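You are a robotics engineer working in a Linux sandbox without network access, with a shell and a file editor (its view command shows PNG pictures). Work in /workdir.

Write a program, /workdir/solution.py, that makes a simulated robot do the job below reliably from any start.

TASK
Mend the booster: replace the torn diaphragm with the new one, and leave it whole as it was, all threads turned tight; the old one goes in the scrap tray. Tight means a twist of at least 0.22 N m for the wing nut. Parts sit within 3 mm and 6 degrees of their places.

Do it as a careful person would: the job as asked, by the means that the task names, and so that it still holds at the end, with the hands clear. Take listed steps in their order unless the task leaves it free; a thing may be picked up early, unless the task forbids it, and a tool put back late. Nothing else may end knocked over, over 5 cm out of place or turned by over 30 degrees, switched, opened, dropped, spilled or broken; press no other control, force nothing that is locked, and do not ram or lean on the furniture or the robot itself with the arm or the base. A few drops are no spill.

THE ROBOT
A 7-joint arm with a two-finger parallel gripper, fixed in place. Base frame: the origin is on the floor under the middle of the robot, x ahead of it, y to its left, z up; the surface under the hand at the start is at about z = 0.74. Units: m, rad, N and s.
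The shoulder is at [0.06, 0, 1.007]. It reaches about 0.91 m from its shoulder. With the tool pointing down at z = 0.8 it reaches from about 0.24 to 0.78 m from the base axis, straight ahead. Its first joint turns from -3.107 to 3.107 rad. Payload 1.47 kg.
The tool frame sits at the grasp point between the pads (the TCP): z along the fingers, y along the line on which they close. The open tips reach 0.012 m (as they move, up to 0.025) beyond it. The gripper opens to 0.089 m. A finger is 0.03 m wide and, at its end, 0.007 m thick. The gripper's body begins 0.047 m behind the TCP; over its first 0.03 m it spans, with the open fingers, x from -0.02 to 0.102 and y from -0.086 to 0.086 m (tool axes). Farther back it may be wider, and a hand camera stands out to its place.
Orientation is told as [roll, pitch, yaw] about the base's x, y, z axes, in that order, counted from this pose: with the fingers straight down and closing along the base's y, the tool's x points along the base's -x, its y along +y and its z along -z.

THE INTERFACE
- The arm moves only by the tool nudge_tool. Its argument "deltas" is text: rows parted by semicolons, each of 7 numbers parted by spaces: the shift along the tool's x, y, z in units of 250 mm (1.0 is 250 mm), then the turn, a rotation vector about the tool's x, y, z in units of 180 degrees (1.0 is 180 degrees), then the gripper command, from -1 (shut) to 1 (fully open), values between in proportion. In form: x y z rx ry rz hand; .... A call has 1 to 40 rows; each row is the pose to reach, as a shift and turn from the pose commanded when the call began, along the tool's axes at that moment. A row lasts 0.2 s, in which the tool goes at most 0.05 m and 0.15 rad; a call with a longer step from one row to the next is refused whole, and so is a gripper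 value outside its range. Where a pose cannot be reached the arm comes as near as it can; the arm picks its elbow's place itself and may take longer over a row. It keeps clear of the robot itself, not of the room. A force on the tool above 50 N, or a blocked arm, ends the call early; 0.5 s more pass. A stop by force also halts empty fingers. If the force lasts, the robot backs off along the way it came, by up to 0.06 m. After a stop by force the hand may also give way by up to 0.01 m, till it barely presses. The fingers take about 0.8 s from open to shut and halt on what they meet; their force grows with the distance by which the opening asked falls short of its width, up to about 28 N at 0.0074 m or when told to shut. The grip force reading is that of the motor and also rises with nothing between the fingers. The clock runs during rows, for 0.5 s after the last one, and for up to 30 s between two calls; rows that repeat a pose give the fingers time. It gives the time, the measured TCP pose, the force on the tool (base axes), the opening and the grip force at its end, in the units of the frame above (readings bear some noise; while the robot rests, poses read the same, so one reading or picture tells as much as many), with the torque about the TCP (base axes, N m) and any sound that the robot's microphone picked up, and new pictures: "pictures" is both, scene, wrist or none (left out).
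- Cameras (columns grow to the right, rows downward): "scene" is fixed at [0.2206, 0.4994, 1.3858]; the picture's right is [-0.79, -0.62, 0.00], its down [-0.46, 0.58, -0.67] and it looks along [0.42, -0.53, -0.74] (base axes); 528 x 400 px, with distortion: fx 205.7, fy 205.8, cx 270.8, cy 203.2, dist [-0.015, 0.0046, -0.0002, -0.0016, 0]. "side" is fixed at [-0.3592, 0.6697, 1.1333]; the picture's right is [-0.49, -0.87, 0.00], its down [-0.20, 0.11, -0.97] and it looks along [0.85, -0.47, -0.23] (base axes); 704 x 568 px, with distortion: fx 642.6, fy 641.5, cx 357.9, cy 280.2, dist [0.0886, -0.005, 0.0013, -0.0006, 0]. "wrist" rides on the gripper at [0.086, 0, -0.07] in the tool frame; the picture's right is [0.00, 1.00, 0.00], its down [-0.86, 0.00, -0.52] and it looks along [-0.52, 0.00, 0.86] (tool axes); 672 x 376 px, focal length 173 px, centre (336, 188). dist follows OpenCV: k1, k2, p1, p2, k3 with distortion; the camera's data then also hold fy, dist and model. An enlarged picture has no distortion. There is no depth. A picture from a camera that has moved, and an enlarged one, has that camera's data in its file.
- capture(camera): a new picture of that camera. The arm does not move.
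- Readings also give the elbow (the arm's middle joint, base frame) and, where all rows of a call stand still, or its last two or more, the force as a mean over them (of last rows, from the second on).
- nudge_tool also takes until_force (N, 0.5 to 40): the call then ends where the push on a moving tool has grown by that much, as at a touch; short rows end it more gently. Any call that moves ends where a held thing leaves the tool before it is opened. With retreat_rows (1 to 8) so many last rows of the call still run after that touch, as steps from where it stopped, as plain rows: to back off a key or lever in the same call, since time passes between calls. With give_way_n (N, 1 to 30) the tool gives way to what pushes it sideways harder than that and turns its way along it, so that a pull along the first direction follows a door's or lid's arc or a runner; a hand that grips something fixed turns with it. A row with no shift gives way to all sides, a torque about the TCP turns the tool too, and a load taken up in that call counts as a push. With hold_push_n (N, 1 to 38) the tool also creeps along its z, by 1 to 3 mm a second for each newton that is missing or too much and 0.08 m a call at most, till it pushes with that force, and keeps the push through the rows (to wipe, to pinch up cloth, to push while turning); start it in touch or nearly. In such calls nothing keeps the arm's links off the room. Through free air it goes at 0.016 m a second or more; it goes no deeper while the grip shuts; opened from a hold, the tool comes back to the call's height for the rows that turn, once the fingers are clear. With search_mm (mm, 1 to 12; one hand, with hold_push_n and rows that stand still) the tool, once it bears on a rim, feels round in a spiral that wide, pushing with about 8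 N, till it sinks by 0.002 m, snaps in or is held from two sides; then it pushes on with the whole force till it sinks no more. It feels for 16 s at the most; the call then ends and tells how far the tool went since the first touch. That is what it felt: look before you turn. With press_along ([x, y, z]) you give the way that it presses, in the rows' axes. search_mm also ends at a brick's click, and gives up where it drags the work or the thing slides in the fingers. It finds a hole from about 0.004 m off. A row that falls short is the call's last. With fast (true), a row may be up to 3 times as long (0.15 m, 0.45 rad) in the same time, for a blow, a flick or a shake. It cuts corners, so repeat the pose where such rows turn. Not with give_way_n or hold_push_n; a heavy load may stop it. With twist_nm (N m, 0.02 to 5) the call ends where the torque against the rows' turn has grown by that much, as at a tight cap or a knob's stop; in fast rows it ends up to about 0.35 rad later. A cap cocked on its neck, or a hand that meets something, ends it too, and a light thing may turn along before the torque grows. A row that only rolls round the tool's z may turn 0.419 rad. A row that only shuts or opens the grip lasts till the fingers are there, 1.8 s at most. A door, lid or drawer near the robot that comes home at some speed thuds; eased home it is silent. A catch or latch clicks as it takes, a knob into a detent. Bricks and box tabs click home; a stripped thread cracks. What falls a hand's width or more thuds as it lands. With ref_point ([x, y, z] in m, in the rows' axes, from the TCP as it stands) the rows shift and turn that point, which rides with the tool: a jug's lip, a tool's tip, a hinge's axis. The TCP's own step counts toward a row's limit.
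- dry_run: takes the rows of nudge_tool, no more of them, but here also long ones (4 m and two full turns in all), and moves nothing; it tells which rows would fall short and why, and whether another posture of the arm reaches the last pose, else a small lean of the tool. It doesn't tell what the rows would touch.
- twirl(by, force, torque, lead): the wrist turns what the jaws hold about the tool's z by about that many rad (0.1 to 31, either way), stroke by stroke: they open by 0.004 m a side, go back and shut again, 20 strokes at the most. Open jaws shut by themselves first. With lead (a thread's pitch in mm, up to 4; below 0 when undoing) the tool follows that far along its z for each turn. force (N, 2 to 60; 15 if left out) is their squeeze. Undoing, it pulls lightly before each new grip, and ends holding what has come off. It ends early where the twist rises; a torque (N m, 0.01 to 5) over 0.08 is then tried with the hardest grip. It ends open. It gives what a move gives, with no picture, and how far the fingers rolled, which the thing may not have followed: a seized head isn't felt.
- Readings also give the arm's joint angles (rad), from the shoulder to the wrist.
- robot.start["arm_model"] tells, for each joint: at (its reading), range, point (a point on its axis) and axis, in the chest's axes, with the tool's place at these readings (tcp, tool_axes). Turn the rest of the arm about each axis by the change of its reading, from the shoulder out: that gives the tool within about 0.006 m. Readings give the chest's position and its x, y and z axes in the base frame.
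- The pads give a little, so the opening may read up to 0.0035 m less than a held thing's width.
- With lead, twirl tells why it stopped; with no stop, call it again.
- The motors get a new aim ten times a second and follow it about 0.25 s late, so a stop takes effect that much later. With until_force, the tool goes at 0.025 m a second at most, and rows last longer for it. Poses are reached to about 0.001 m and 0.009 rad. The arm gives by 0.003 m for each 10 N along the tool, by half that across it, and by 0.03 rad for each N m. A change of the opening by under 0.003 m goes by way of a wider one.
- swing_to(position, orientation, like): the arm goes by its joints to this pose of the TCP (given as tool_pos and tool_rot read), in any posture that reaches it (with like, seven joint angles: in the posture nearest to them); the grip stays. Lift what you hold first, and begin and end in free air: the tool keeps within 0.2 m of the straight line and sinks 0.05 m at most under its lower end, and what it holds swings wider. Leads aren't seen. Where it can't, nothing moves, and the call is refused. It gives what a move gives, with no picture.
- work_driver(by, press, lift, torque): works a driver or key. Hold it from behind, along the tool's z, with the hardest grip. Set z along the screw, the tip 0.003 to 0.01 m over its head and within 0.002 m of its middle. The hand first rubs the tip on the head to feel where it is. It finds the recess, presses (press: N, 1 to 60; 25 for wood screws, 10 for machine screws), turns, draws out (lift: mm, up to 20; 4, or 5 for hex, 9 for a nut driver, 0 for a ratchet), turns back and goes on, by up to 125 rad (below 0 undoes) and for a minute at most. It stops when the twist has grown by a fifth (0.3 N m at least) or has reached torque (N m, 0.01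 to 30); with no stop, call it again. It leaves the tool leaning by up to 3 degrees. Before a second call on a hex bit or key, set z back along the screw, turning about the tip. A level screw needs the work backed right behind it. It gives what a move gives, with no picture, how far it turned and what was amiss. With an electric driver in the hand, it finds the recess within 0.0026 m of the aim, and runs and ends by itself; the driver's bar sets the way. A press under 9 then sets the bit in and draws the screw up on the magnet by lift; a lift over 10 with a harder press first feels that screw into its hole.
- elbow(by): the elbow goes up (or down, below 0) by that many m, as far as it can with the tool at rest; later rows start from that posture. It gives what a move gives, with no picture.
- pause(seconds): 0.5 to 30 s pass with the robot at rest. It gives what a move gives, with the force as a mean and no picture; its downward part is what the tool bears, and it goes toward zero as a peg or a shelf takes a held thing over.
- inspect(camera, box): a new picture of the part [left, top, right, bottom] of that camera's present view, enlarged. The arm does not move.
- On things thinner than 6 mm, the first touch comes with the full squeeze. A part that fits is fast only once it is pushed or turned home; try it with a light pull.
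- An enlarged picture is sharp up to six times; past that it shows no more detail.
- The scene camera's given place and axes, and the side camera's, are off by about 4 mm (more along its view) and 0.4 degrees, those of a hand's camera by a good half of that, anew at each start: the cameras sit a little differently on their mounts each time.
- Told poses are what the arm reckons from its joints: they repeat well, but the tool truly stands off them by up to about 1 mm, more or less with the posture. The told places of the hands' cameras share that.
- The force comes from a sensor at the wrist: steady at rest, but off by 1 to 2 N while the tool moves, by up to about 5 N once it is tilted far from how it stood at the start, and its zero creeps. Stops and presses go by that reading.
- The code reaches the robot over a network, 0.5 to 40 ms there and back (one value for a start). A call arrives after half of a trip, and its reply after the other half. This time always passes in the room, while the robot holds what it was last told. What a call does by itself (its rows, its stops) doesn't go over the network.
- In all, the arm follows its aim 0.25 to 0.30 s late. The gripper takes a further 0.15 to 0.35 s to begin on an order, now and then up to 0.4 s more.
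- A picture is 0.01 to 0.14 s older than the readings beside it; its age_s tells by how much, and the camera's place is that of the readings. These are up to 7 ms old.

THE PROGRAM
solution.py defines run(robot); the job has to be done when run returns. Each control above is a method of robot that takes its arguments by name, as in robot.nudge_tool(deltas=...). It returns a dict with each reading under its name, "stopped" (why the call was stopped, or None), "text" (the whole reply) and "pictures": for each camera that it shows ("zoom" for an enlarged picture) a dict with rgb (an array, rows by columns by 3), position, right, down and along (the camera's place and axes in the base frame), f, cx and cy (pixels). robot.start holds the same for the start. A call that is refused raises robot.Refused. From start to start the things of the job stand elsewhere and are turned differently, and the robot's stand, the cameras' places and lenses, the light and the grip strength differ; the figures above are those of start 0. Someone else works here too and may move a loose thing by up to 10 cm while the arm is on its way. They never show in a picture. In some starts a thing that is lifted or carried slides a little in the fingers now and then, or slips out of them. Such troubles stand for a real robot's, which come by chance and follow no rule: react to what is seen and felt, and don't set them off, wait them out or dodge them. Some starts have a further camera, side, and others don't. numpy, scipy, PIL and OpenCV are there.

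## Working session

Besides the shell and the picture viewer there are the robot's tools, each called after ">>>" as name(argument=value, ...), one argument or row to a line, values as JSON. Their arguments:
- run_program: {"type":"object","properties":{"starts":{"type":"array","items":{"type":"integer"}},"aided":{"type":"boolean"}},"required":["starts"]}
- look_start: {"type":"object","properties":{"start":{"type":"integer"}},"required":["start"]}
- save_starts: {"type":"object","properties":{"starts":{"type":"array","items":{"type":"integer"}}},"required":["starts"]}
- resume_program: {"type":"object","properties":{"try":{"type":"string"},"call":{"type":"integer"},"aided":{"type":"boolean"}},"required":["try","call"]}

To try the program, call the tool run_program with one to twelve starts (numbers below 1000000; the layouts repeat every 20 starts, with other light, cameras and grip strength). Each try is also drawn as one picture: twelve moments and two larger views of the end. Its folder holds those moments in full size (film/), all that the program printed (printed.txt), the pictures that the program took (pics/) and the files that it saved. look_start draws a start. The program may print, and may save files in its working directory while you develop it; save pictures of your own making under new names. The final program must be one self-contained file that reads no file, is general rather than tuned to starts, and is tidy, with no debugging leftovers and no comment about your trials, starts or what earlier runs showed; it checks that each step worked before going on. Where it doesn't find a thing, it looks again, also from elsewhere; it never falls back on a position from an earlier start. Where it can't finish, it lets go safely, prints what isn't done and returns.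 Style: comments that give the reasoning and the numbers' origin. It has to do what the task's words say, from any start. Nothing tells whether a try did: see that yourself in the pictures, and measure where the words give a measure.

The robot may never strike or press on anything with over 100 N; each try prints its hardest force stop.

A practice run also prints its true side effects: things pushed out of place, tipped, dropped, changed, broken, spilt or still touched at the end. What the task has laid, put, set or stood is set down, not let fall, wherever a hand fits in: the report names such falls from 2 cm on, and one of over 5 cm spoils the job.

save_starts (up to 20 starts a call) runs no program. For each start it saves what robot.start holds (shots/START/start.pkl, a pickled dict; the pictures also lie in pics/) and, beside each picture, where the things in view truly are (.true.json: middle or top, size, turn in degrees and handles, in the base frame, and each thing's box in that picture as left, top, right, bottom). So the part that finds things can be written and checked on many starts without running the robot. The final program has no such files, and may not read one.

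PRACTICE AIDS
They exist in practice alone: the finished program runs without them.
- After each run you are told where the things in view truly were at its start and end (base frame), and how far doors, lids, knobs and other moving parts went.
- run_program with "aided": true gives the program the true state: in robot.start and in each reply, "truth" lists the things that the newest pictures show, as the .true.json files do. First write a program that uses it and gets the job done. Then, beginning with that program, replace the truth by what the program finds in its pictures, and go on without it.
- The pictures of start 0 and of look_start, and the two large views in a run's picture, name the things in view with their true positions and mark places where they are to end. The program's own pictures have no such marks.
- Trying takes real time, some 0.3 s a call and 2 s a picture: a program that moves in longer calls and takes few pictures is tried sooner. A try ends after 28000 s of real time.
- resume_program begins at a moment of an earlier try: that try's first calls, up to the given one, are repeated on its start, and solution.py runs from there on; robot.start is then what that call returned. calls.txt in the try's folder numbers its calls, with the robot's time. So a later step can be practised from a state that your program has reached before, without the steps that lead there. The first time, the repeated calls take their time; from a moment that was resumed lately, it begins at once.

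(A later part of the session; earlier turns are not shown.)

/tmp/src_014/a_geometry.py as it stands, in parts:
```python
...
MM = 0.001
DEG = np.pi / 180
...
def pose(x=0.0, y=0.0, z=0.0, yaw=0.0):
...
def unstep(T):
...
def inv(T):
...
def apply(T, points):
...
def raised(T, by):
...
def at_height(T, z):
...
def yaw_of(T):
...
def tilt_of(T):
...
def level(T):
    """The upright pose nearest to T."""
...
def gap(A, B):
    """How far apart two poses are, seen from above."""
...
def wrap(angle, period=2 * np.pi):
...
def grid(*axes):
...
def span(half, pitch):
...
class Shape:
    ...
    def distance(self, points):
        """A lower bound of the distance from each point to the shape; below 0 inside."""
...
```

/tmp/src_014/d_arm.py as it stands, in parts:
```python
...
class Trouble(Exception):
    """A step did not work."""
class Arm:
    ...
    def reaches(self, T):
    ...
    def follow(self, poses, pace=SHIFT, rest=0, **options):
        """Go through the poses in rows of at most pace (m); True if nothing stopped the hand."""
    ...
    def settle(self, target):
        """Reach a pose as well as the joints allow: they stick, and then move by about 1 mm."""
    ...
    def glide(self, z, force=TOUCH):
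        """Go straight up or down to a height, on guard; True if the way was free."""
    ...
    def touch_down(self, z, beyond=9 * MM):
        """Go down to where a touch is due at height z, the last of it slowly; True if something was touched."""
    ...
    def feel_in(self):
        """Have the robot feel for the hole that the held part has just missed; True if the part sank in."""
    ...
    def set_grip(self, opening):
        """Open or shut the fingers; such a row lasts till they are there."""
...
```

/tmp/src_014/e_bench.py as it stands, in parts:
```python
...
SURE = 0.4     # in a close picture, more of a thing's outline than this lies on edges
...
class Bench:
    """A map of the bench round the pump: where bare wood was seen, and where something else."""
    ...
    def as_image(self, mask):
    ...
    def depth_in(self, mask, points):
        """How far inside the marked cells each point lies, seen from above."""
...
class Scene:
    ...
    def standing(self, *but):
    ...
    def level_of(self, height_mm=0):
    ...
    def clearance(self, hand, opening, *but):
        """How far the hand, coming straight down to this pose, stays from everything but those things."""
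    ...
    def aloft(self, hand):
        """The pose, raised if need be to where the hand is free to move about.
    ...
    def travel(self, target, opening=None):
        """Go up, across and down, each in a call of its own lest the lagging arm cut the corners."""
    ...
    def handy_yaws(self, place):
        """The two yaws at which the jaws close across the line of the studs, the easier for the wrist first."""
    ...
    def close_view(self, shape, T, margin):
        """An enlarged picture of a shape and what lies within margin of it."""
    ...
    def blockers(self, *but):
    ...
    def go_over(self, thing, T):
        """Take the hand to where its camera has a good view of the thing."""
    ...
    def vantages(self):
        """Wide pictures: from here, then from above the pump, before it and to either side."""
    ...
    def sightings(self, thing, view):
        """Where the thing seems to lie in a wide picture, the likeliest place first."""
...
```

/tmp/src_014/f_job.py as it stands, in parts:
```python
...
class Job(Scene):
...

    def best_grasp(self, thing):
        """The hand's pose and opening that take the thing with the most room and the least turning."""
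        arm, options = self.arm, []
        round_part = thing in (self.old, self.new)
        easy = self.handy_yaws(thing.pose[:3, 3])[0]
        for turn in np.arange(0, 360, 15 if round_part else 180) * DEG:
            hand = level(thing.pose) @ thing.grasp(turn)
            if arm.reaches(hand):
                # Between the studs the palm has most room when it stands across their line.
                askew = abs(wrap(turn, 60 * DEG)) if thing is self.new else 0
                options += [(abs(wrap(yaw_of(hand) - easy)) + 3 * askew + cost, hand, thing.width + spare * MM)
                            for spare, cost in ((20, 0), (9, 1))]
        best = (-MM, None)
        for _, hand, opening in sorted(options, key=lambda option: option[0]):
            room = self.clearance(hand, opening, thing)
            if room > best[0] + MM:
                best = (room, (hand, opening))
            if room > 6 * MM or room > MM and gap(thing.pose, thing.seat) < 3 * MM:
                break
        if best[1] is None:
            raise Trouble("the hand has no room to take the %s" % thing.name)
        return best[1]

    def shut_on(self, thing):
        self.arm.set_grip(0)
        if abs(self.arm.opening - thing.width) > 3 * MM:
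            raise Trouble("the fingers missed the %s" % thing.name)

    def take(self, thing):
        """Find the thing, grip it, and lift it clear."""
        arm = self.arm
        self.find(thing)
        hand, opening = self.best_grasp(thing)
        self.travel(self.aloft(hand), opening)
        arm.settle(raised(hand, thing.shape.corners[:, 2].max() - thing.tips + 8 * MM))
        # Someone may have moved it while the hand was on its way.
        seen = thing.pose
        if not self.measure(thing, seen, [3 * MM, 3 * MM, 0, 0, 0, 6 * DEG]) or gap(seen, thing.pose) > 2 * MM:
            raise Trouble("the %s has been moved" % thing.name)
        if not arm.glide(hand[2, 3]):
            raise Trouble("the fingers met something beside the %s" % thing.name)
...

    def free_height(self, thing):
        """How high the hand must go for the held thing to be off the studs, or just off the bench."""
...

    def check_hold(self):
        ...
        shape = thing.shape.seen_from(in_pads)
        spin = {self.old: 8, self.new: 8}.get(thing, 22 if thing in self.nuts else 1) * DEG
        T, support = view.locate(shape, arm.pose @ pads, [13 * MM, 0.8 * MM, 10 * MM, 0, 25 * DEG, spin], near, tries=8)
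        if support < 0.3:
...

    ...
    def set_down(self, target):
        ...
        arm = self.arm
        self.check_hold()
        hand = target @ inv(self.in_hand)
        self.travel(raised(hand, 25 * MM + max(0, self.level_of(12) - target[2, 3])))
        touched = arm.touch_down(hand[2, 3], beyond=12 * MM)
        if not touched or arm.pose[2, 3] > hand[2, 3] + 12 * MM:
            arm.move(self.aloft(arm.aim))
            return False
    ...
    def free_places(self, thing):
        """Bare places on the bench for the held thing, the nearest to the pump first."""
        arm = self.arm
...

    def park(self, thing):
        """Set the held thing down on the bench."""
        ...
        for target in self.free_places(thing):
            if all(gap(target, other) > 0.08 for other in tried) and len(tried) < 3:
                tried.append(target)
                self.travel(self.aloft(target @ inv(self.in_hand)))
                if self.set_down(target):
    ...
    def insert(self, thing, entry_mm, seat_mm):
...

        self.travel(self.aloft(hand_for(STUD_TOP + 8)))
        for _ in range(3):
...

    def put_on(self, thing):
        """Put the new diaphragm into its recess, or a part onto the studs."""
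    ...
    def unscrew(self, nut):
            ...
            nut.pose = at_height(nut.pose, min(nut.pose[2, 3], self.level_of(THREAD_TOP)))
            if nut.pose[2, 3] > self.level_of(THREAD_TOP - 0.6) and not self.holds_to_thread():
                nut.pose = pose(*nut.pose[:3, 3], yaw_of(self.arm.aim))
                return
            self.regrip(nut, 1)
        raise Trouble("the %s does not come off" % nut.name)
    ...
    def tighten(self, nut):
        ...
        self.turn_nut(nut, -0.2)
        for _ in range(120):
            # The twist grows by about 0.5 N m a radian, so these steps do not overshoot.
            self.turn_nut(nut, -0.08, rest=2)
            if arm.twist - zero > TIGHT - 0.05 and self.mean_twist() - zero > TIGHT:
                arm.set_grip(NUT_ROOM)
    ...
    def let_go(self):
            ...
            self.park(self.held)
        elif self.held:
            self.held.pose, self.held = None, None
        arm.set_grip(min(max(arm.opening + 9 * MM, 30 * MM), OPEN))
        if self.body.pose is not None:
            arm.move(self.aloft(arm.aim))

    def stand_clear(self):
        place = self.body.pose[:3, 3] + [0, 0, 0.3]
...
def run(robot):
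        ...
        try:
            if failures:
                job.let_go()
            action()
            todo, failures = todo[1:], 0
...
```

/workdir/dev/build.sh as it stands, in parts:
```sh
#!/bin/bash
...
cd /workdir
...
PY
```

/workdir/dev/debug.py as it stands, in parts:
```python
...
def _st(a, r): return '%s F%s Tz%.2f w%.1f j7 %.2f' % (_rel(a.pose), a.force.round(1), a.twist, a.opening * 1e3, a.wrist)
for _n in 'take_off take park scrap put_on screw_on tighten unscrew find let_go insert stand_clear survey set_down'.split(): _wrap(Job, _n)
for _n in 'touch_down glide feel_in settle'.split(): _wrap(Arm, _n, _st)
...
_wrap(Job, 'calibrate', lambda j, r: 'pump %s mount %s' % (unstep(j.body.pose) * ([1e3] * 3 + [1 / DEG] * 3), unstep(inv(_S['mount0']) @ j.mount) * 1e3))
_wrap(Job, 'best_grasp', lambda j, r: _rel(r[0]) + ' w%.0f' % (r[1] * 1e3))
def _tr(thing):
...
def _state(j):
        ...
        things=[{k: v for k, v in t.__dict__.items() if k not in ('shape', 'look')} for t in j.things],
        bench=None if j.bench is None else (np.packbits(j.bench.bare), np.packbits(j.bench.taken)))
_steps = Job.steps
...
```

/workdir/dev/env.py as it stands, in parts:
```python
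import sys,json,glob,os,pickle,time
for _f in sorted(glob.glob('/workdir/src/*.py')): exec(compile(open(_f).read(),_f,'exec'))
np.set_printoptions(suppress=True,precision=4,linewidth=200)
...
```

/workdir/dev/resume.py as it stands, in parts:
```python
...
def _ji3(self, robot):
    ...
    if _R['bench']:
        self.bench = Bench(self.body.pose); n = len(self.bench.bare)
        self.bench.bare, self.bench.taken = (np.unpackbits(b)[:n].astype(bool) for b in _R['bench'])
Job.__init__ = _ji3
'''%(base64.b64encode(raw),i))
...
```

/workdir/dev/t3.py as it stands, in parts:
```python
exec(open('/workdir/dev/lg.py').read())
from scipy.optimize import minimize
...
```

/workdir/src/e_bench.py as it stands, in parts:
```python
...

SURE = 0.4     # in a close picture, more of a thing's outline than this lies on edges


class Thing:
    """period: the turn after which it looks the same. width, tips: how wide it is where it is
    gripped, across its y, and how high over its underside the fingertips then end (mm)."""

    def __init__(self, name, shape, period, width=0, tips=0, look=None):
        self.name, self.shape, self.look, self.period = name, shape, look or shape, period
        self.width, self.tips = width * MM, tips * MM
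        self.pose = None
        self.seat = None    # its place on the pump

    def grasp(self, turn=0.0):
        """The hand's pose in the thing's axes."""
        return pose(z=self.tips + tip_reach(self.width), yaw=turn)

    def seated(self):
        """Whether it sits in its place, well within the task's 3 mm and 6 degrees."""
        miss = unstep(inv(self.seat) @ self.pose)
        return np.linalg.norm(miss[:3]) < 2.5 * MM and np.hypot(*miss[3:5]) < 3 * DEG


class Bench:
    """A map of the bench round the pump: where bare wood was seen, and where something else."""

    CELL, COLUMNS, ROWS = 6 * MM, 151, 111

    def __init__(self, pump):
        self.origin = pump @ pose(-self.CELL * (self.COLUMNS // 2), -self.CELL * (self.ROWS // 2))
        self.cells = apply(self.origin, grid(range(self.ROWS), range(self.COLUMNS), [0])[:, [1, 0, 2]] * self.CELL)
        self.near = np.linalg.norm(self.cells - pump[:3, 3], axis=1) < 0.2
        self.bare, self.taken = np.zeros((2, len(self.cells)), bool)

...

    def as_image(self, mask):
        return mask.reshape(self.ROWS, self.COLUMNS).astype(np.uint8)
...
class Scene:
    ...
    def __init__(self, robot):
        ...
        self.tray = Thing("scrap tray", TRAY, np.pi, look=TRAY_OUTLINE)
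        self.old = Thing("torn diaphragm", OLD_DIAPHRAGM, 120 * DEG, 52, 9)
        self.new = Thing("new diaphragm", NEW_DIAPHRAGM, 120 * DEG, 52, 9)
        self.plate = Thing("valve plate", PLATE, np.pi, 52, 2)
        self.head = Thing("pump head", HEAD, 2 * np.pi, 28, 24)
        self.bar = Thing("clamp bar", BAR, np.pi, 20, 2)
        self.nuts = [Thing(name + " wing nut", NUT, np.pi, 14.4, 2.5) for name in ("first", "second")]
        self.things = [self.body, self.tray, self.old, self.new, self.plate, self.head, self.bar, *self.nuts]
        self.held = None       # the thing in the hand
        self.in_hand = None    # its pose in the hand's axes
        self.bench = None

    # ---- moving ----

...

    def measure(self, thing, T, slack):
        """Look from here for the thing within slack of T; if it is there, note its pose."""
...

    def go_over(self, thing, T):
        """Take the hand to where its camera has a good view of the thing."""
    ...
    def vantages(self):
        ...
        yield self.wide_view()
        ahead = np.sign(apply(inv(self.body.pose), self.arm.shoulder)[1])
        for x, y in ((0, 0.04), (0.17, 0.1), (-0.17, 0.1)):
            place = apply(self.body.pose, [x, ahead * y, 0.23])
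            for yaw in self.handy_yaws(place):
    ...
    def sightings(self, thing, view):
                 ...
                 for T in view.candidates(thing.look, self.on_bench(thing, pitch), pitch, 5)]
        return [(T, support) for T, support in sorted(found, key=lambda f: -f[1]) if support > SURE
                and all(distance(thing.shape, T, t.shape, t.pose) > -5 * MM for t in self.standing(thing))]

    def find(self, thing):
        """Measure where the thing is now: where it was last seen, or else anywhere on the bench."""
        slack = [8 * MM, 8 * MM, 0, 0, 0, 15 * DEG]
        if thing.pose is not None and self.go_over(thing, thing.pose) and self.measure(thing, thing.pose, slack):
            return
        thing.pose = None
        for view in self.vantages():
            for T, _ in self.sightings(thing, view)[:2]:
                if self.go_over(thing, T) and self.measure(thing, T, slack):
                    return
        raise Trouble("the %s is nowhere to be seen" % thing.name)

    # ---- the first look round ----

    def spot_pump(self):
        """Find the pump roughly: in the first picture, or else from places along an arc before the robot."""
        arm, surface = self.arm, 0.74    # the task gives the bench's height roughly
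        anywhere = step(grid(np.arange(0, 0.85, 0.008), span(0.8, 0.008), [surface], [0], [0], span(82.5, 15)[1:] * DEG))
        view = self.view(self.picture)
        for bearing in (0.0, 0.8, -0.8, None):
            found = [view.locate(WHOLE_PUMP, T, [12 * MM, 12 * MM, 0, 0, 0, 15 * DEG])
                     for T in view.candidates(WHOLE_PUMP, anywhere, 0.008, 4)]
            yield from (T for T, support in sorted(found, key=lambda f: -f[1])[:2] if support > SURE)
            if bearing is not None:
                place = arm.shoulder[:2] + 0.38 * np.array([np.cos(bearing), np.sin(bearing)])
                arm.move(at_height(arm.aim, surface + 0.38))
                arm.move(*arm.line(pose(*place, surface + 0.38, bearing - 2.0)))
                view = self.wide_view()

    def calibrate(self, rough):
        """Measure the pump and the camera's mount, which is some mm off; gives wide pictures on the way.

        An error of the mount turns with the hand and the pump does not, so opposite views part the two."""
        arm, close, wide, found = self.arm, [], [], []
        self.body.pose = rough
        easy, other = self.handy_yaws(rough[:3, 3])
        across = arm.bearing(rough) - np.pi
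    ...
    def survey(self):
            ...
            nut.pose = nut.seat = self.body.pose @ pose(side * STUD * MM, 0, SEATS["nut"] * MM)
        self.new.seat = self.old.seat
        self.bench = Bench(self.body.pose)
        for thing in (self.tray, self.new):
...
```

```bash
cd /workdir; cat > /tmp/ed.py <<'E'
import re
def sub(f,a,b):
    s=open(f).read(); assert s.count(a)==1,(f,a,s.count(a)); open(f,'w').write(s.replace(a,b))
def between(f,a,b,new):
    s=open(f).read(); assert s.count(a)==1,(f,a,s.count(a)); i=s.index(a); j=s.index(b,i+len(a)); open(f,'w').write(s[:i]+new+s[j:])
A,B,C,D,E,F=['/workdir/src/'+n for n in ('a_geometry.py','b_models.py','c_vision.py','d_arm.py','e_bench.py','f_job.py')]
E
python3 - <<'PY'
exec(open('/tmp/ed.py').read())
between(E,'SURE = 0.4','class Bench:','''SURE = 0.4       # in a close picture, more of a thing's outline than this lies on edges
CERTAIN = 0.6    # and no chance likeness gets as much as this


class Thing:
    """period: the turn after which it looks the same. width, tips: how wide it is where it is
    gripped, across its y, and how high over its underside the fingertips then end (mm).
    askew: other turns (degrees) and shifts along its x (mm) of that grip, for tight corners."""

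    def __init__(self, name, shape, period, width=0, tips=0, askew=(), look=None):
        self.name, self.shape, self.look, self.period = name, shape, look or shape, period
        self.width, self.tips, self.askew = width * MM, tips * MM, askew
        self.pose = None
        self.seat = None    # its place on the pump

    def grasp(self, turn=0.0, shift=0.0):
        """The hand's pose in the thing's axes."""
        return pose(shift, 0, self.tips + tip_reach(self.width), turn)

    def on_pump(self):
        return self.seat is not None and gap(self.pose, self.seat) < 6 * MM

    def seated(self):
        """Whether it sits in its place, well within the task's 3 mm and 6 degrees."""
        miss = unstep(inv(self.seat) @ self.pose)
        return np.linalg.norm(miss[:3]) < 2.8 * MM and np.hypot(*miss[3:5]) < 3 * DEG


''')
sub(E,"np.linalg.norm(miss[:3]) < 2.8 * MM and np.hypot(*miss[3:5]) < 3 * DEG",
      "np.linalg.norm(miss[:3]) < 2.8 * MM and tilt_of(self.pose) < 4 * DEG")
sub(E,"        miss = unstep(inv(self.seat) @ self.pose)\n        return np.linalg.norm(miss[:3]) <","        return np.linalg.norm((self.pose - self.seat)[:3, 3]) <")
between(E,'        self.bare, self.taken = np.zeros','    def as_image','''        self.looks, self.oddness = np.zeros((2, len(self.cells)))
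        self.bare, self.taken = np.zeros((2, len(self.cells)), bool)

    def note(self, view, blockers):
        far = np.linalg.norm(self.cells - view.camera[:3, 3], axis=1)
        seen = far < 0.55
        seen[seen] = view.free_sight(self.cells[seen], blockers)
        if (seen & self.near).sum() < 300:
            return
        # Most of what lies near the pump is bench. Its hue, unlike its brightness, outlasts shadows.
        hue = np.diff(np.log(sample(view.smooth, view.project(self.cells)[None])[0] + 5), axis=1)
        wood = np.median(hue[seen & self.near], axis=0)
        # Grey things have an oddness of 2. The grain's streaks differ most in their share of blue.
        oddness = (np.abs(hue / wood - 1) * [2, 1]).max(1).clip(0, 2.5)
        weight = seen / far ** 2
        self.looks, self.oddness = self.looks + weight, self.oddness + weight * oddness
        odd = self.as_image(self.oddness > 1.1 * self.looks)
        self.bare = (self.looks > 0) & (cv2.morphologyEx(odd, cv2.MORPH_OPEN, np.ones((3, 3))).ravel() == 0)
        # Only what is wide can be tall.
        self.taken = cv2.morphologyEx(odd, cv2.MORPH_OPEN, np.ones((5, 5))).ravel() > 0

''')
between(E,'        self.old = Thing(','        self.things =','''        self.old = Thing("torn diaphragm", OLD_DIAPHRAGM, 120 * DEG, 52, 9)
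        self.new = Thing("new diaphragm", NEW_DIAPHRAGM, 120 * DEG, 52, 9)
        self.plate = Thing("valve plate", PLATE, np.pi, 52, 2, grid((-40, -20, 20, 40), [0]))
        self.head = Thing("pump head", HEAD, 2 * np.pi, 28, 24, grid((30, 60, 90, 120, 150), [0]))
        self.bar = Thing("clamp bar", BAR, np.pi, 20, 2, grid([0], (-36, -18, 18, 36)))
        self.nuts = [Thing(name + " wing nut", NUT, np.pi, 14.4, 2.5) for name in ("first", "second")]
''')
between(E,'    def measure(self','    def go_over','''    def spot(self, thing, T, *slacks):
        """Look from here for the thing within slack of T; a wider slack must bring a clearly better fit."""
        view = self.close_view(thing.shape, T, max(slacks[-1][:3]) + 3 * MM)
        near = [(shape, U) for shape, U in self.blockers(thing) if gap(T, U) < 0.16]
        best = view.locate(thing.look, T, slacks[0], near)
        for slack in slacks[1:]:
            if best[1] < CERTAIN + 0.1:
                found = view.locate(thing.look, T, slack, near)
                best = found if found[1] > best[1] + 0.1 else best
        return best

    def measure(self, thing, T, slack):
        """Look from here for the thing within slack of T; if it is there, note its pose."""
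        T, support = self.spot(thing, T, slack)
        if support > SURE:
            thing.pose = T
        return support > SURE

''')
between(E,'        return [(T, support) for T, support in sorted(found','    # ---- the first look round','''        return [(T, support) for T, support in sorted(found, key=lambda f: -f[1]) if support > SURE
                and all(t is self.tray or gap(T, t.pose) > 12 * MM and distance(thing.shape, T, t.shape, t.pose) > -8 * MM
                        for t in self.standing(thing))]

    def guesses(self, thing, last):
        """Where to look closely for the thing, each time with narrow and with wider slack."""
        flat = [8 * MM, 8 * MM, 0, 0, 0, 15 * DEG]
        leaning = [10 * MM, 10 * MM, 7 * MM, 14 * DEG, 14 * DEG, 15 * DEG]
        if last is not None and thing.on_pump():
            # What falls from the fingers over its seat can stick anywhere on the way down.
            loose = thing in (self.old, self.new, *self.nuts)
            yield last, [3 * MM, 3 * MM, 0, 0, 0, thing.period / 2 if loose else 3 * DEG]
            for z in np.arange(thing.seat[2, 3] + 6 * MM, self.level_of(STUD_TOP + 10), 24 * MM):
                yield (at_height(thing.seat, z),
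                       [4 * MM, 4 * MM, 12 * MM, 10 * DEG, 14 * DEG, thing.period / 2 if loose else 3 * DEG])
        elif last is not None:
            yield last, flat, leaning
        for view in self.vantages():
            for T, _ in self.sightings(thing, view)[:2]:
                yield T, flat, leaning

    def find(self, thing):
        """Measure where the thing is now: where it was last seen, or else anywhere on the bench."""
        last, best = thing.pose, (None, SURE)
        for count, (T, *slacks) in enumerate(self.guesses(thing, last)):
            thing.pose = best[0]
            if self.go_over(thing, T):
                best = max(best, self.spot(thing, T, *slacks), key=lambda found: found[1])
            if best[0] is not None and (best[1] > CERTAIN or count == 0 and last is not None and not thing.doubtful):
                break
        thing.pose, thing.doubtful = best[0], False
        if thing.pose is None:
            raise Trouble("the %s is nowhere to be seen" % thing.name)
        if last is not None:
            # Of the turns that look alike, it most likely has the one nearest to its last.
            change = yaw_of(level(thing.pose)) - yaw_of(level(last))
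            thing.pose = thing.pose @ pose(yaw=wrap(change, thing.period) - change)

''')
sub(E,"        self.seat = None    # its place on the pump\n","        self.doubtful = False    # whether the pose is only a guess\n        self.seat = None         # its place on the pump\n")
PY
grep -n "locate v" runs/01[34]*/printed.txt | grep -v WHOLE | python3 -c "
import sys,re,collections
d=collections.defaultdict(list)
for l in sys.stdin:
    m=re.search(r'locate v(\d+) (\w+) .* q([\d.]+)',l)
    if int(m.group(1))>8: d[m.group(2)].append(float(m.group(3)))
import numpy as np
for k,v in d.items(): print(k,len(v),np.histogram(v,np.arange(0,1.01,.1))[0])
"
```

```text
NUT 229 [  0   0   0   0   0   2  29  95 103   0]
BAR 111 [ 2  0  0  0  0  0 11 11 79  8]
HEAD 132 [  1   0   0   0   1   0   5 110  15   0]
PLATE 125 [ 6  3  0  0  1  3  1 25 85  1]
OLD_DIAPHRAGM 69 [ 0  0  1  1  0  8 39 14  5  1]
TRAY 10 [0 0 0 1 5 4 0 0 0 0]
NEW_DIAPHRAGM 99 [ 5  0  0  0  0  3 15 12 48 16]
TRAY_OUTLINE 22 [0 0 0 0 0 0 9 5 8 0]
```

```bash
cd /workdir; python3 - <<'PY'
exec(open('/tmp/ed.py').read())
sub(E,"        self.doubtful = False    # whether the pose is only a guess\n        self.seat = None         # its place on the pump\n","        self.seat = None    # its place on the pump\n")
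sub(E,"        self.bench = None\n","        self.bench = None\n        self.wary = False      # after trouble, a fair likeness at the expected place is not enough\n")
sub(E,'''            if best[1] < CERTAIN + 0.1:
''','''            if best[1] < CERTAIN:
''')
between(E,'    def guesses(self','    # ---- the first look round','''    def guesses(self, thing):
        """Where to look closely for the thing, each place with one slack or more."""
        slacks = [[8 * MM, 8 * MM, 0, 0, 0, 15 * DEG]]
        if thing is not self.tray:    # it may lie on the pump's foot or in the tray, or lean on something
            slacks.append([10 * MM, 10 * MM, 7 * MM, 14 * DEG, 14 * DEG, 15 * DEG])
        if thing.pose is not None and thing.on_pump():
            spin = 3 * DEG if thing in (self.plate, self.head, self.bar) else thing.period / 2
            yield thing.pose, [3 * MM, 3 * MM, 0, 0, 0, spin]
            # What falls from the fingers over its seat can stick anywhere on the way down.
            for z in np.arange(thing.seat[2, 3] + 8 * MM, self.level_of(STUD_TOP + 10), 20 * MM):
                yield at_height(thing.seat, z), [5 * MM, 5 * MM, 10 * MM, 10 * DEG, 14 * DEG, spin]
        elif thing.pose is not None:
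            yield thing.pose, *slacks
        for view in self.vantages():
            for T, _ in self.sightings(thing, view)[:2]:
                yield T, *slacks

    def find(self, thing):
        """Measure where the thing is now: where it was last seen, or else anywhere about the pump."""
        last, best = thing.pose, (None, SURE)
        enough = CERTAIN if self.wary or last is None else SURE
        for T, *slacks in self.guesses(thing):
            if self.go_over(thing, T):
                best = max(best, self.spot(thing, T, *slacks), key=lambda found: found[1])
            if best[1] > enough:
                break
            enough = CERTAIN
        thing.pose = best[0]
        if thing.pose is None:
            raise Trouble("the %s is nowhere to be seen" % thing.name)
        if last is not None:
            # Of the turns that look alike, it most likely has the one nearest to its last.
            change = yaw_of(level(thing.pose)) - yaw_of(level(last))
            thing.pose = thing.pose @ pose(yaw=wrap(change, thing.period) - change)

''')
between(F,'    def best_grasp','    def free_height','''    def best_grasp(self, thing):
        """The grasp with the most room and the least turning: the hand's pose in the thing's axes,
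        the opening to come down with, and whether the thing can be put in place from that grasp."""
        arm, options = self.arm, []
        easy = self.handy_yaws(thing.pose[:3, 3])[0]
        plain = [(turn, 0, True) for turn in range(0, 180, 15 if thing in (self.old, self.new) else 180)]
        for (turn, shift, proper), flip in itertools.product(plain + [(*g, False) for g in thing.askew], (0, 180)):
            grasp = thing.grasp((turn + flip) * DEG, shift * MM)
            hand = level(thing.pose) @ grasp
            if arm.reaches(hand):
                cost = abs(wrap(yaw_of(hand) - easy)) + 10 * (not proper)
                if thing is self.new:    # between the studs the palm has most room when it stands across their line
                    cost += 3 * abs(wrap(turn * DEG, 60 * DEG))
                options += [(cost + extra, grasp, thing.width + spare * MM, proper) for spare, extra in ((20, 0), (9, 1))]
        most, best = -MM, None
        for _, grasp, opening, proper in sorted(options, key=lambda option: option[0]):
            if most > (MM if thing.on_pump() or not proper else 6 * MM):
                break
            room = self.clearance(level(thing.pose) @ grasp, opening, thing)
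            if room > most + MM:
                most, best = room, (grasp, opening, proper)
        if best is None:
            raise Trouble("the hand has no room to take the %s" % thing.name)
        return best

    def shut_on(self, thing):
        self.arm.set_grip(0)
        if abs(self.arm.opening - thing.width) > 3 * MM:
            raise Trouble("the fingers missed the %s" % thing.name)

    def pick_up(self, thing):
        """Find the thing, grip it, and lift it clear; True if it can be put in place from that grip."""
        arm = self.arm
        self.find(thing)
        grasp, opening, proper = self.best_grasp(thing)
        self.travel(self.aloft(level(thing.pose) @ grasp), opening)
        # A last look, from close by: it is the most exact, and someone may have moved the thing meanwhile.
        for _ in range(2):
            seen = thing.pose
            arm.settle(raised(level(seen) @ grasp, thing.shape.corners[:, 2].max() - thing.tips + 8 * MM))
            if not self.measure(thing, seen, [4 * MM, 4 * MM, 0, 0, 0, 6 * DEG]):
                raise Trouble("the %s is no longer where it was" % thing.name)
            if gap(seen, thing.pose) < 1.5 * MM:
                break
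        if not arm.glide((level(thing.pose) @ grasp)[2, 3]):
            raise Trouble("the fingers met something beside the %s" % thing.name)
        self.shut_on(thing)
        if thing in self.nuts and thing.on_pump():
            self.unscrew(thing)
        self.held, arm.load = thing, arm.opening
        # The jaws have centred the thing between them.
        self.in_hand = inv(arm.pose) @ thing.pose
        self.in_hand[1, 3] = 0
        if not arm.glide(self.free_height(thing), force=12):
            raise Trouble("the %s is caught" % thing.name)
        return proper

    def take(self, thing):
        """Get a proper grip on the thing; out of a tight corner it is first moved to a freer place."""
        for _ in range(4):
            if self.pick_up(thing):
                return
            self.park(thing)
        raise Trouble("the hand gets no proper grip on the %s" % thing.name)

''')
sub(F,'''        spin = {self.old: 8, self.new: 8}.get(thing, 22 if thing in self.nuts else 1) * DEG
''','''        # A nut turns till its wings meet the pads; what is held by a round side turns freely.
        spin = (1 if thing is self.bar else 22 if thing in self.nuts else 18) * DEG
''')
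sub(F,'''        self.check_hold()
        hand = target @ inv(self.in_hand)
        self.travel(raised(hand, 25 * MM + max(0, self.level_of(12) - target[2, 3])))
        touched = arm.touch_down(hand[2, 3], beyond=12 * MM)
        if not touched or arm.pose[2, 3] > hand[2, 3] + 12 * MM:
''','''        self.check_hold()
        hand = target @ inv(self.in_hand)
        self.travel(raised(hand, 25 * MM + max(0, self.level_of(12) - target[2, 3])))
        touched = arm.touch_down(hand[2, 3], beyond=12 * MM)
        if not touched or arm.pose[2, 3] > hand[2, 3] + 8 * MM:
''')
between(F,'        """Bare places on the bench for the held','    def park','''        """Bare places on the bench for the held thing: roomy ones first, and of those the nearest to the pump."""
        arm = self.arm
        ahead = np.sign(apply(inv(self.body.pose), arm.shoulder)[1])
        spots = grid(span(0.32, 0.02), ahead * np.arange(-0.04, 0.165, 0.02), [0])
        for room, spot in itertools.product((1, 0.5, 0.2), apply(self.body.pose, sorted(spots, key=np.linalg.norm))):
            for yaw in self.handy_yaws(spot):
                target = pose(*spot, yaw + self.yaw_in_hand())
                hand = target @ inv(self.in_hand)
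                again = pose(*spot, yaw) @ thing.grasp()
                if (self.bench.depth_in(self.bench.bare, apply(target, thing.shape.points)).min() > 15 * MM * room
                        and all(map(arm.reaches, (hand, self.aloft(hand), again)))
                        and all(distance(thing.shape, target, t.shape, t.pose) > 30 * MM * room for t in self.standing())
                        and all(self.clearance(T, thing.width + 20 * MM) > 12 * MM * room for T in (hand, again))):
                    yield target
                    break

    def yaw_in_hand(self):
        """Of the turns of the held thing that its plain grip allows, the one nearest to its present turn."""
        yaw = yaw_of(level(self.in_hand))
        return yaw if self.held in (self.old, self.new) else yaw - wrap(yaw, np.pi)

''')
sub(F,'''            if all(gap(target, other) > 0.08 for other in tried) and len(tried) < 3:
                tried.append(target)
''','''            if len(tried) == 3:
                break
            if all(gap(target, other) > 0.08 for other in tried):
                tried.append(target)
''')
between(F,'        self.travel(self.aloft(hand_for(STUD_TOP + 8)))','    def put_on','''        def hover(height_mm):
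            """Aim, and aim again as long as a look shows that the thing has shifted in the fingers."""
            for _ in range(4):
                before = self.in_hand
                arm.settle(hand_for(height_mm))
                self.check_hold()
                if np.abs(apply(self.in_hand - before, thing.shape.corners))[:, :2].max() < 0.8 * MM:
                    break

        self.travel(self.aloft(hand_for(STUD_TOP + 8)))
        for attempt in range(4):
            self.check_hold()
            if self.clearance(hand_for(seat_mm), thing.width + 9 * MM) < -MM:
                break
            if entry_mm < STUD_TOP - 20:
                arm.settle(hand_for(STUD_TOP + 8))
                if not arm.glide(hand_for(entry_mm + 8)[2, 3]):
                    break
            hover(entry_mm + 8)
            rest, entry = hand_for(seat_mm)[2, 3], hand_for(entry_mm)[2, 3]
            touched = arm.touch_down(entry, beyond=5 * MM)
            if not touched and seat_mm < entry_mm - 15:
                # With one hole on its stud and the other beside it the part tips, and soon it would jam.
                self.check_hold()
                if tilt_of(arm.pose @ self.in_hand) > 4 * DEG:
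                    arm.glide(hand_for(STUD_TOP + 8)[2, 3], force=15)
                    continue
            touched = touched or arm.touch_down(rest)
            if touched and arm.pose[2, 3] > rest + 2.5 * MM:
                touched = arm.touch_down(arm.pose[2, 3] - 2 * MM, beyond=5 * MM) or arm.touch_down(rest)
            # A first miss may be due to a late slide, which a new look tells better than groping does.
            if touched and arm.pose[2, 3] > rest + 2.5 * MM and attempt:
                touched = arm.feel_in()
            if touched and arm.pose[2, 3] < rest + 2.5 * MM:
                return
            arm.glide(hand_for(STUD_TOP + 8)[2, 3], force=15)
        raise Trouble("the %s did not go in" % thing.name)

''')
sub(F,'''            if nut.pose[2, 3] > self.level_of(THREAD_TOP - 0.6) and not self.holds_to_thread():
                nut.pose = pose(*nut.pose[:3, 3], yaw_of(self.arm.aim))
                return
''','''            start = self.arm.aim
            if nut.pose[2, 3] > self.level_of(THREAD_TOP - 0.6) and not self.holds_to_thread():
                if self.arm.glide(start[2, 3] + 6 * MM):
                    nut.pose = pose(*nut.pose[:2, 3], nut.pose[2, 3] + 6 * MM, yaw_of(start))
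                    return
                self.arm.follow([start])
''')
sub(F,'''        for _ in range(120):
            # The twist grows by about 0.5 N m a radian, so these steps do not overshoot.
            self.turn_nut(nut, -0.08, rest=2)
''','''        for _ in range(150):
            # The twist grows by about 0.5 N m a radian, and by 4 against a nut that is tight already.
            self.turn_nut(nut, -0.08 if arm.twist - zero < TIGHT - 0.1 else -0.04, rest=2)
''')
sub(F,'''        elif self.held:
            self.held.pose, self.held = None, None
''','''        elif self.held:
            # The search for a fallen thing starts straight below the fingers.
            thing, self.held = self.held, None
            thing.pose = at_height(level(arm.pose @ self.in_hand), self.level_of())
            if thing.on_pump():
                thing.pose = at_height(thing.seat, self.level_of(THREAD_TOP)) if thing in self.nuts else thing.seat
''')
sub(F,'''        try:
            if failures:
''','''        job.wary = failures > 0
        try:
            if failures:
''')
PY
grep -n "gap(thing.pose, thing.seat)" src/*.py; sed -n '/def free_height/,/def release/p' src/f_job.py
```

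```text
    def free_height(self, thing):
        """How high the hand must go for the held thing to be off the studs, or just off the bench."""
        if gap(thing.pose, self.body.pose) < 0.05:
            return self.level_of(STUD_TOP + 8) + self.hang(self.arm.aim)
        return self.arm.aim[2, 3] + 10 * MM

    def check_hold(self):
        """Measure how the held thing lies in the hand. It can slide along the pads and swivel between them."""
        thing, arm = self.held, self.arm
        view = self.close_view(thing.shape, arm.pose @ self.in_hand, 10 * MM)
        near = [(shape, T) for shape, T in self.blockers(thing) if gap(T, arm.pose) < 0.1]
        # The search runs in the hand's axes, about the middle of the pads' hold.
        pads = pose(z=4 * MM - tip_reach(thing.width))
        in_pads = inv(pads) @ self.in_hand
        shape = thing.shape.seen_from(in_pads)
        # A nut turns till its wings meet the pads; what is held by a round side turns freely.
        spin = (1 if thing is self.bar else 22 if thing in self.nuts else 18) * DEG
        T, support = view.locate(shape, arm.pose @ pads, [13 * MM, 0.8 * MM, 10 * MM, 0, 25 * DEG, spin], near, tries=8)
        if support < 0.3:
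            raise Trouble("the %s lies oddly in the fingers" % thing.name)
        self.in_hand = inv(arm.pose) @ T @ in_pads

    # ---- putting things ----

    def release(self, spare=9 * MM):
```

```bash
cd /workdir; export OMP_NUM_THREADS=1; python3 - <<'PY'
exec(open('/tmp/ed.py').read())
between(E,'        if thing.pose is not None and thing.on_pump():','        for view in self.vantages():','''        spin = 3 * DEG if thing in (self.plate, self.head, self.bar) else thing.period / 2
        if thing.pose is not None:
            yield thing.pose, *([[3 * MM, 3 * MM, 0, 0, 0, spin]] if thing.on_pump() else slacks)
        if thing.seat is not None and (thing.pose is None or gap(thing.pose, thing.seat) < 0.08):
            # What falls from the fingers over its seat can stick anywhere on the way down.
            for z in np.arange(thing.seat[2, 3] + 8 * MM, self.level_of(STUD_TOP + 10), 20 * MM):
                yield at_height(thing.seat, z), [5 * MM, 5 * MM, 10 * MM, 10 * DEG, 14 * DEG, spin]
''')
sub(E,"        self.new.seat = self.old.seat\n","")
sub(E,"""                self.find(thing)
        for view in views:""","""                self.find(thing)
        self.new.seat = self.old.seat
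        for view in views:""")
G='/workdir/dev/debug.py'
sub(G,"_rel(r[0]) + ' w%.0f' % (r[1] * 1e3))","str(unstep(r[0]) * ([1e3] * 3 + [1 / DEG] * 3)) + ' w%.0f %s' % (r[1] * 1e3, r[2]))")
sub(G,"'take_off take park","'take_off pick_up park")
PY
cat > dev/b2.py <<'E'
exec(open('/workdir/dev/lg.py').read())
ims=[]
for r in sorted(glob.glob('/workdir/runs/01[34]_*')):
    g=Log(r.split('/')[-1]); st=pickle.load(open(r+'/state01.pkl','rb')); P=[t['pose'] for t in st['things']]
    b=Bench(P[0]); bl=[(WHOLE_PUMP,P[0]),(TRAY,P[1]),(NEW_DIAPHRAGM,P[3])]
    for n in range(2,st['n']+1):
        if g.v[n][2]['f']<200:
            v=g.view(n); v.camera=v.hand@st['job']['mount']; b.note(v,bl)
    o=(b.oddness/np.maximum(b.looks,1e-9)).reshape(b.ROWS,-1)
    im=np.dstack([b.as_image(b.bare)*np.clip(255-o*150,0,255),b.as_image(b.bare)*np.clip(255-o*150,0,255),b.as_image(b.bare)*255+b.as_image(b.taken&~b.bare)*150]).astype('u1')[::-1]
    im=cv2.resize(im,None,fx=2.5,fy=2.5,interpolation=0); cv2.putText(im,r[-9:],(4,16),0,0.55,(0,255,0),1); ims.append(im)
sheet(ims,4)
E
python3 dev/b2.py
```

```text
(no output)
```

View /workdir/v/a.png

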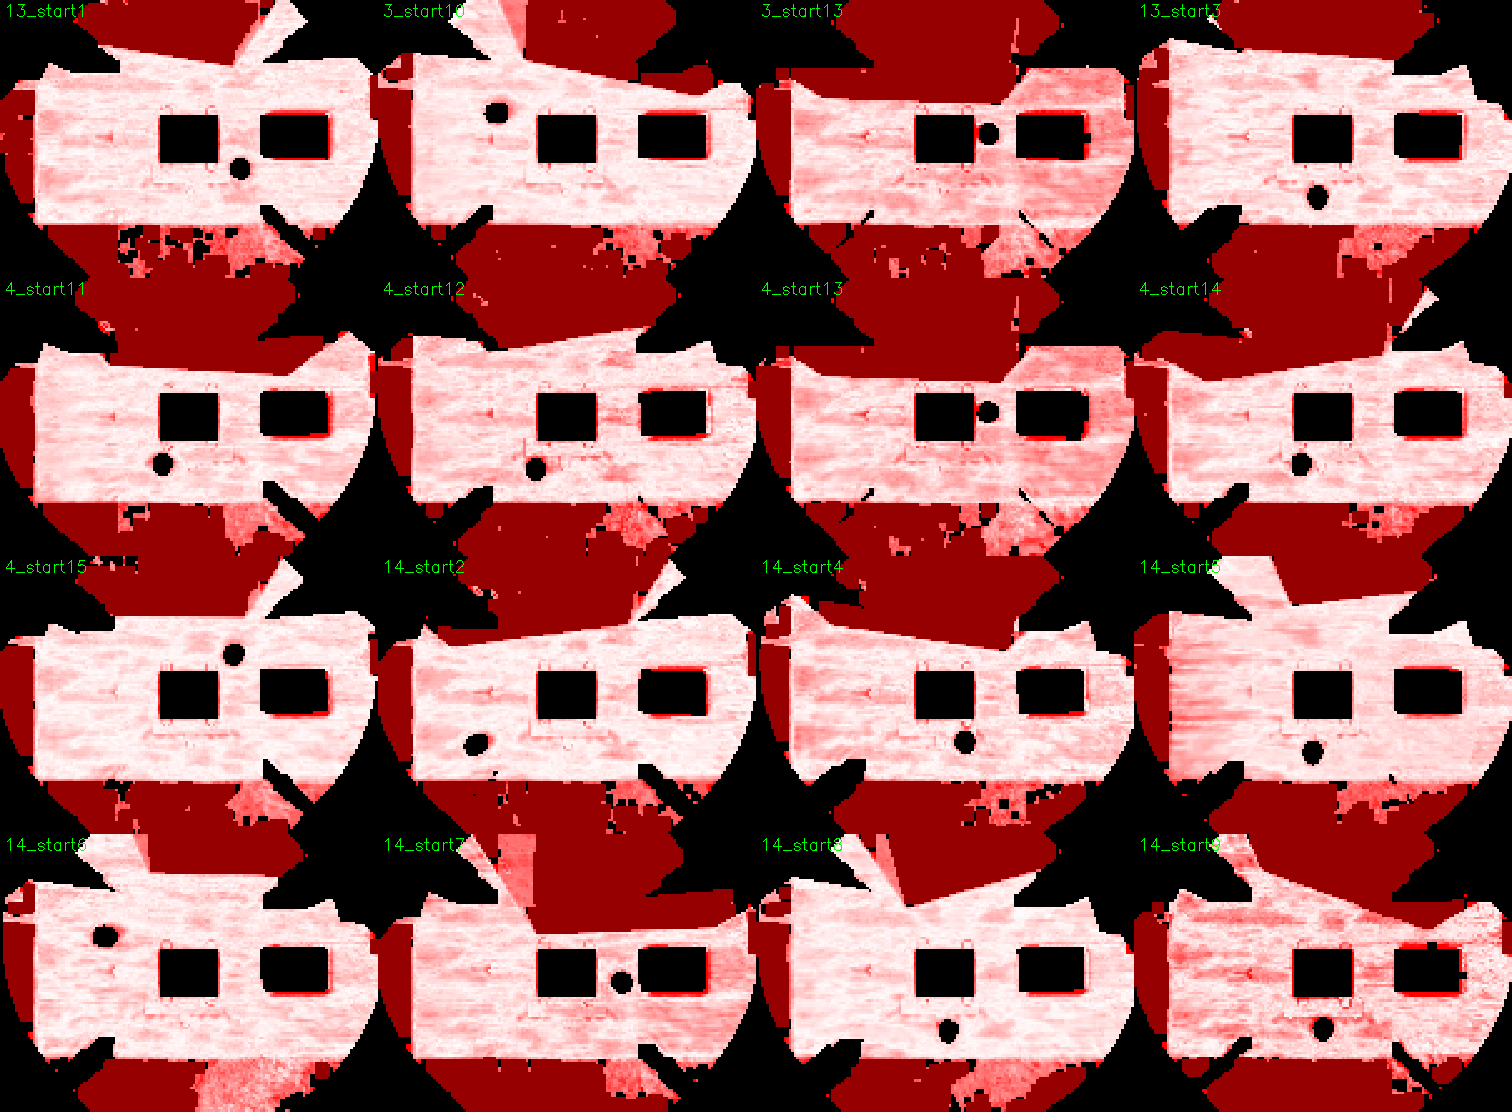

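```bash
cd /workdir; python3 - <<'PY'
exec(open('/tmp/ed.py').read())
sub(E,'''    def __init__(self, pump):
''','''    def __init__(self, pump, shoulder):
''')
sub(E,'''        self.looks, self.oddness = np.zeros''','''        self.ahead = np.sign(apply(inv(pump), shoulder)[1])    # the way along the pump's y to the robot
        self.front = self.ahead * apply(inv(pump), self.cells)[:, 1] > 0.1
        self.looks, self.oddness = np.zeros''')
sub(E,'''        # Only what is wide can be tall.
        self.taken = cv2.morphologyEx(odd, cv2.MORPH_OPEN, np.ones((5, 5))).ravel() > 0
''','''        # Only what is wide can be tall, and what shows on the robot's side is the floor beyond the edge.
        self.taken = (cv2.morphologyEx(odd, cv2.MORPH_OPEN, np.ones((5, 5))).ravel() > 0) & ~self.front
''')
sub(E,"Bench(self.body.pose)","Bench(self.body.pose, self.arm.shoulder)")
sub(F,'''        ahead = np.sign(apply(inv(self.body.pose), arm.shoulder)[1])
        spots = grid(span(0.32, 0.02), ahead * np.arange(-0.04, 0.165, 0.02), [0])
''','''        spots = grid(span(0.32, 0.02), self.bench.ahead * np.arange(-0.04, 0.145, 0.02), [0])
''')
sub(E,'''        ahead = np.sign(apply(inv(self.body.pose), self.arm.shoulder)[1])
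''','')
sub(E,"[x, ahead * y, 0.23]","[x, self.bench.ahead * y, 0.23]")
G='/workdir/dev/debug.py'
sub(G,"(np.packbits(j.bench.bare), np.packbits(j.bench.taken))","{k: getattr(j.bench, k).astype('f2' if k in ('looks', 'oddness') else bool) for k in ('bare', 'taken', 'looks', 'oddness')}")
between('/workdir/dev/resume.py',"        self.bench = Bench(","Job.__init__ = _ji3","        self.bench = Bench(self.body.pose, self.arm.shoulder); self.bench.__dict__.update({k: v.astype(getattr(self.bench, k).dtype) for k, v in _R['bench'].items()})\n")
PY
dev/build.sh
```

```text
1533 lines
```

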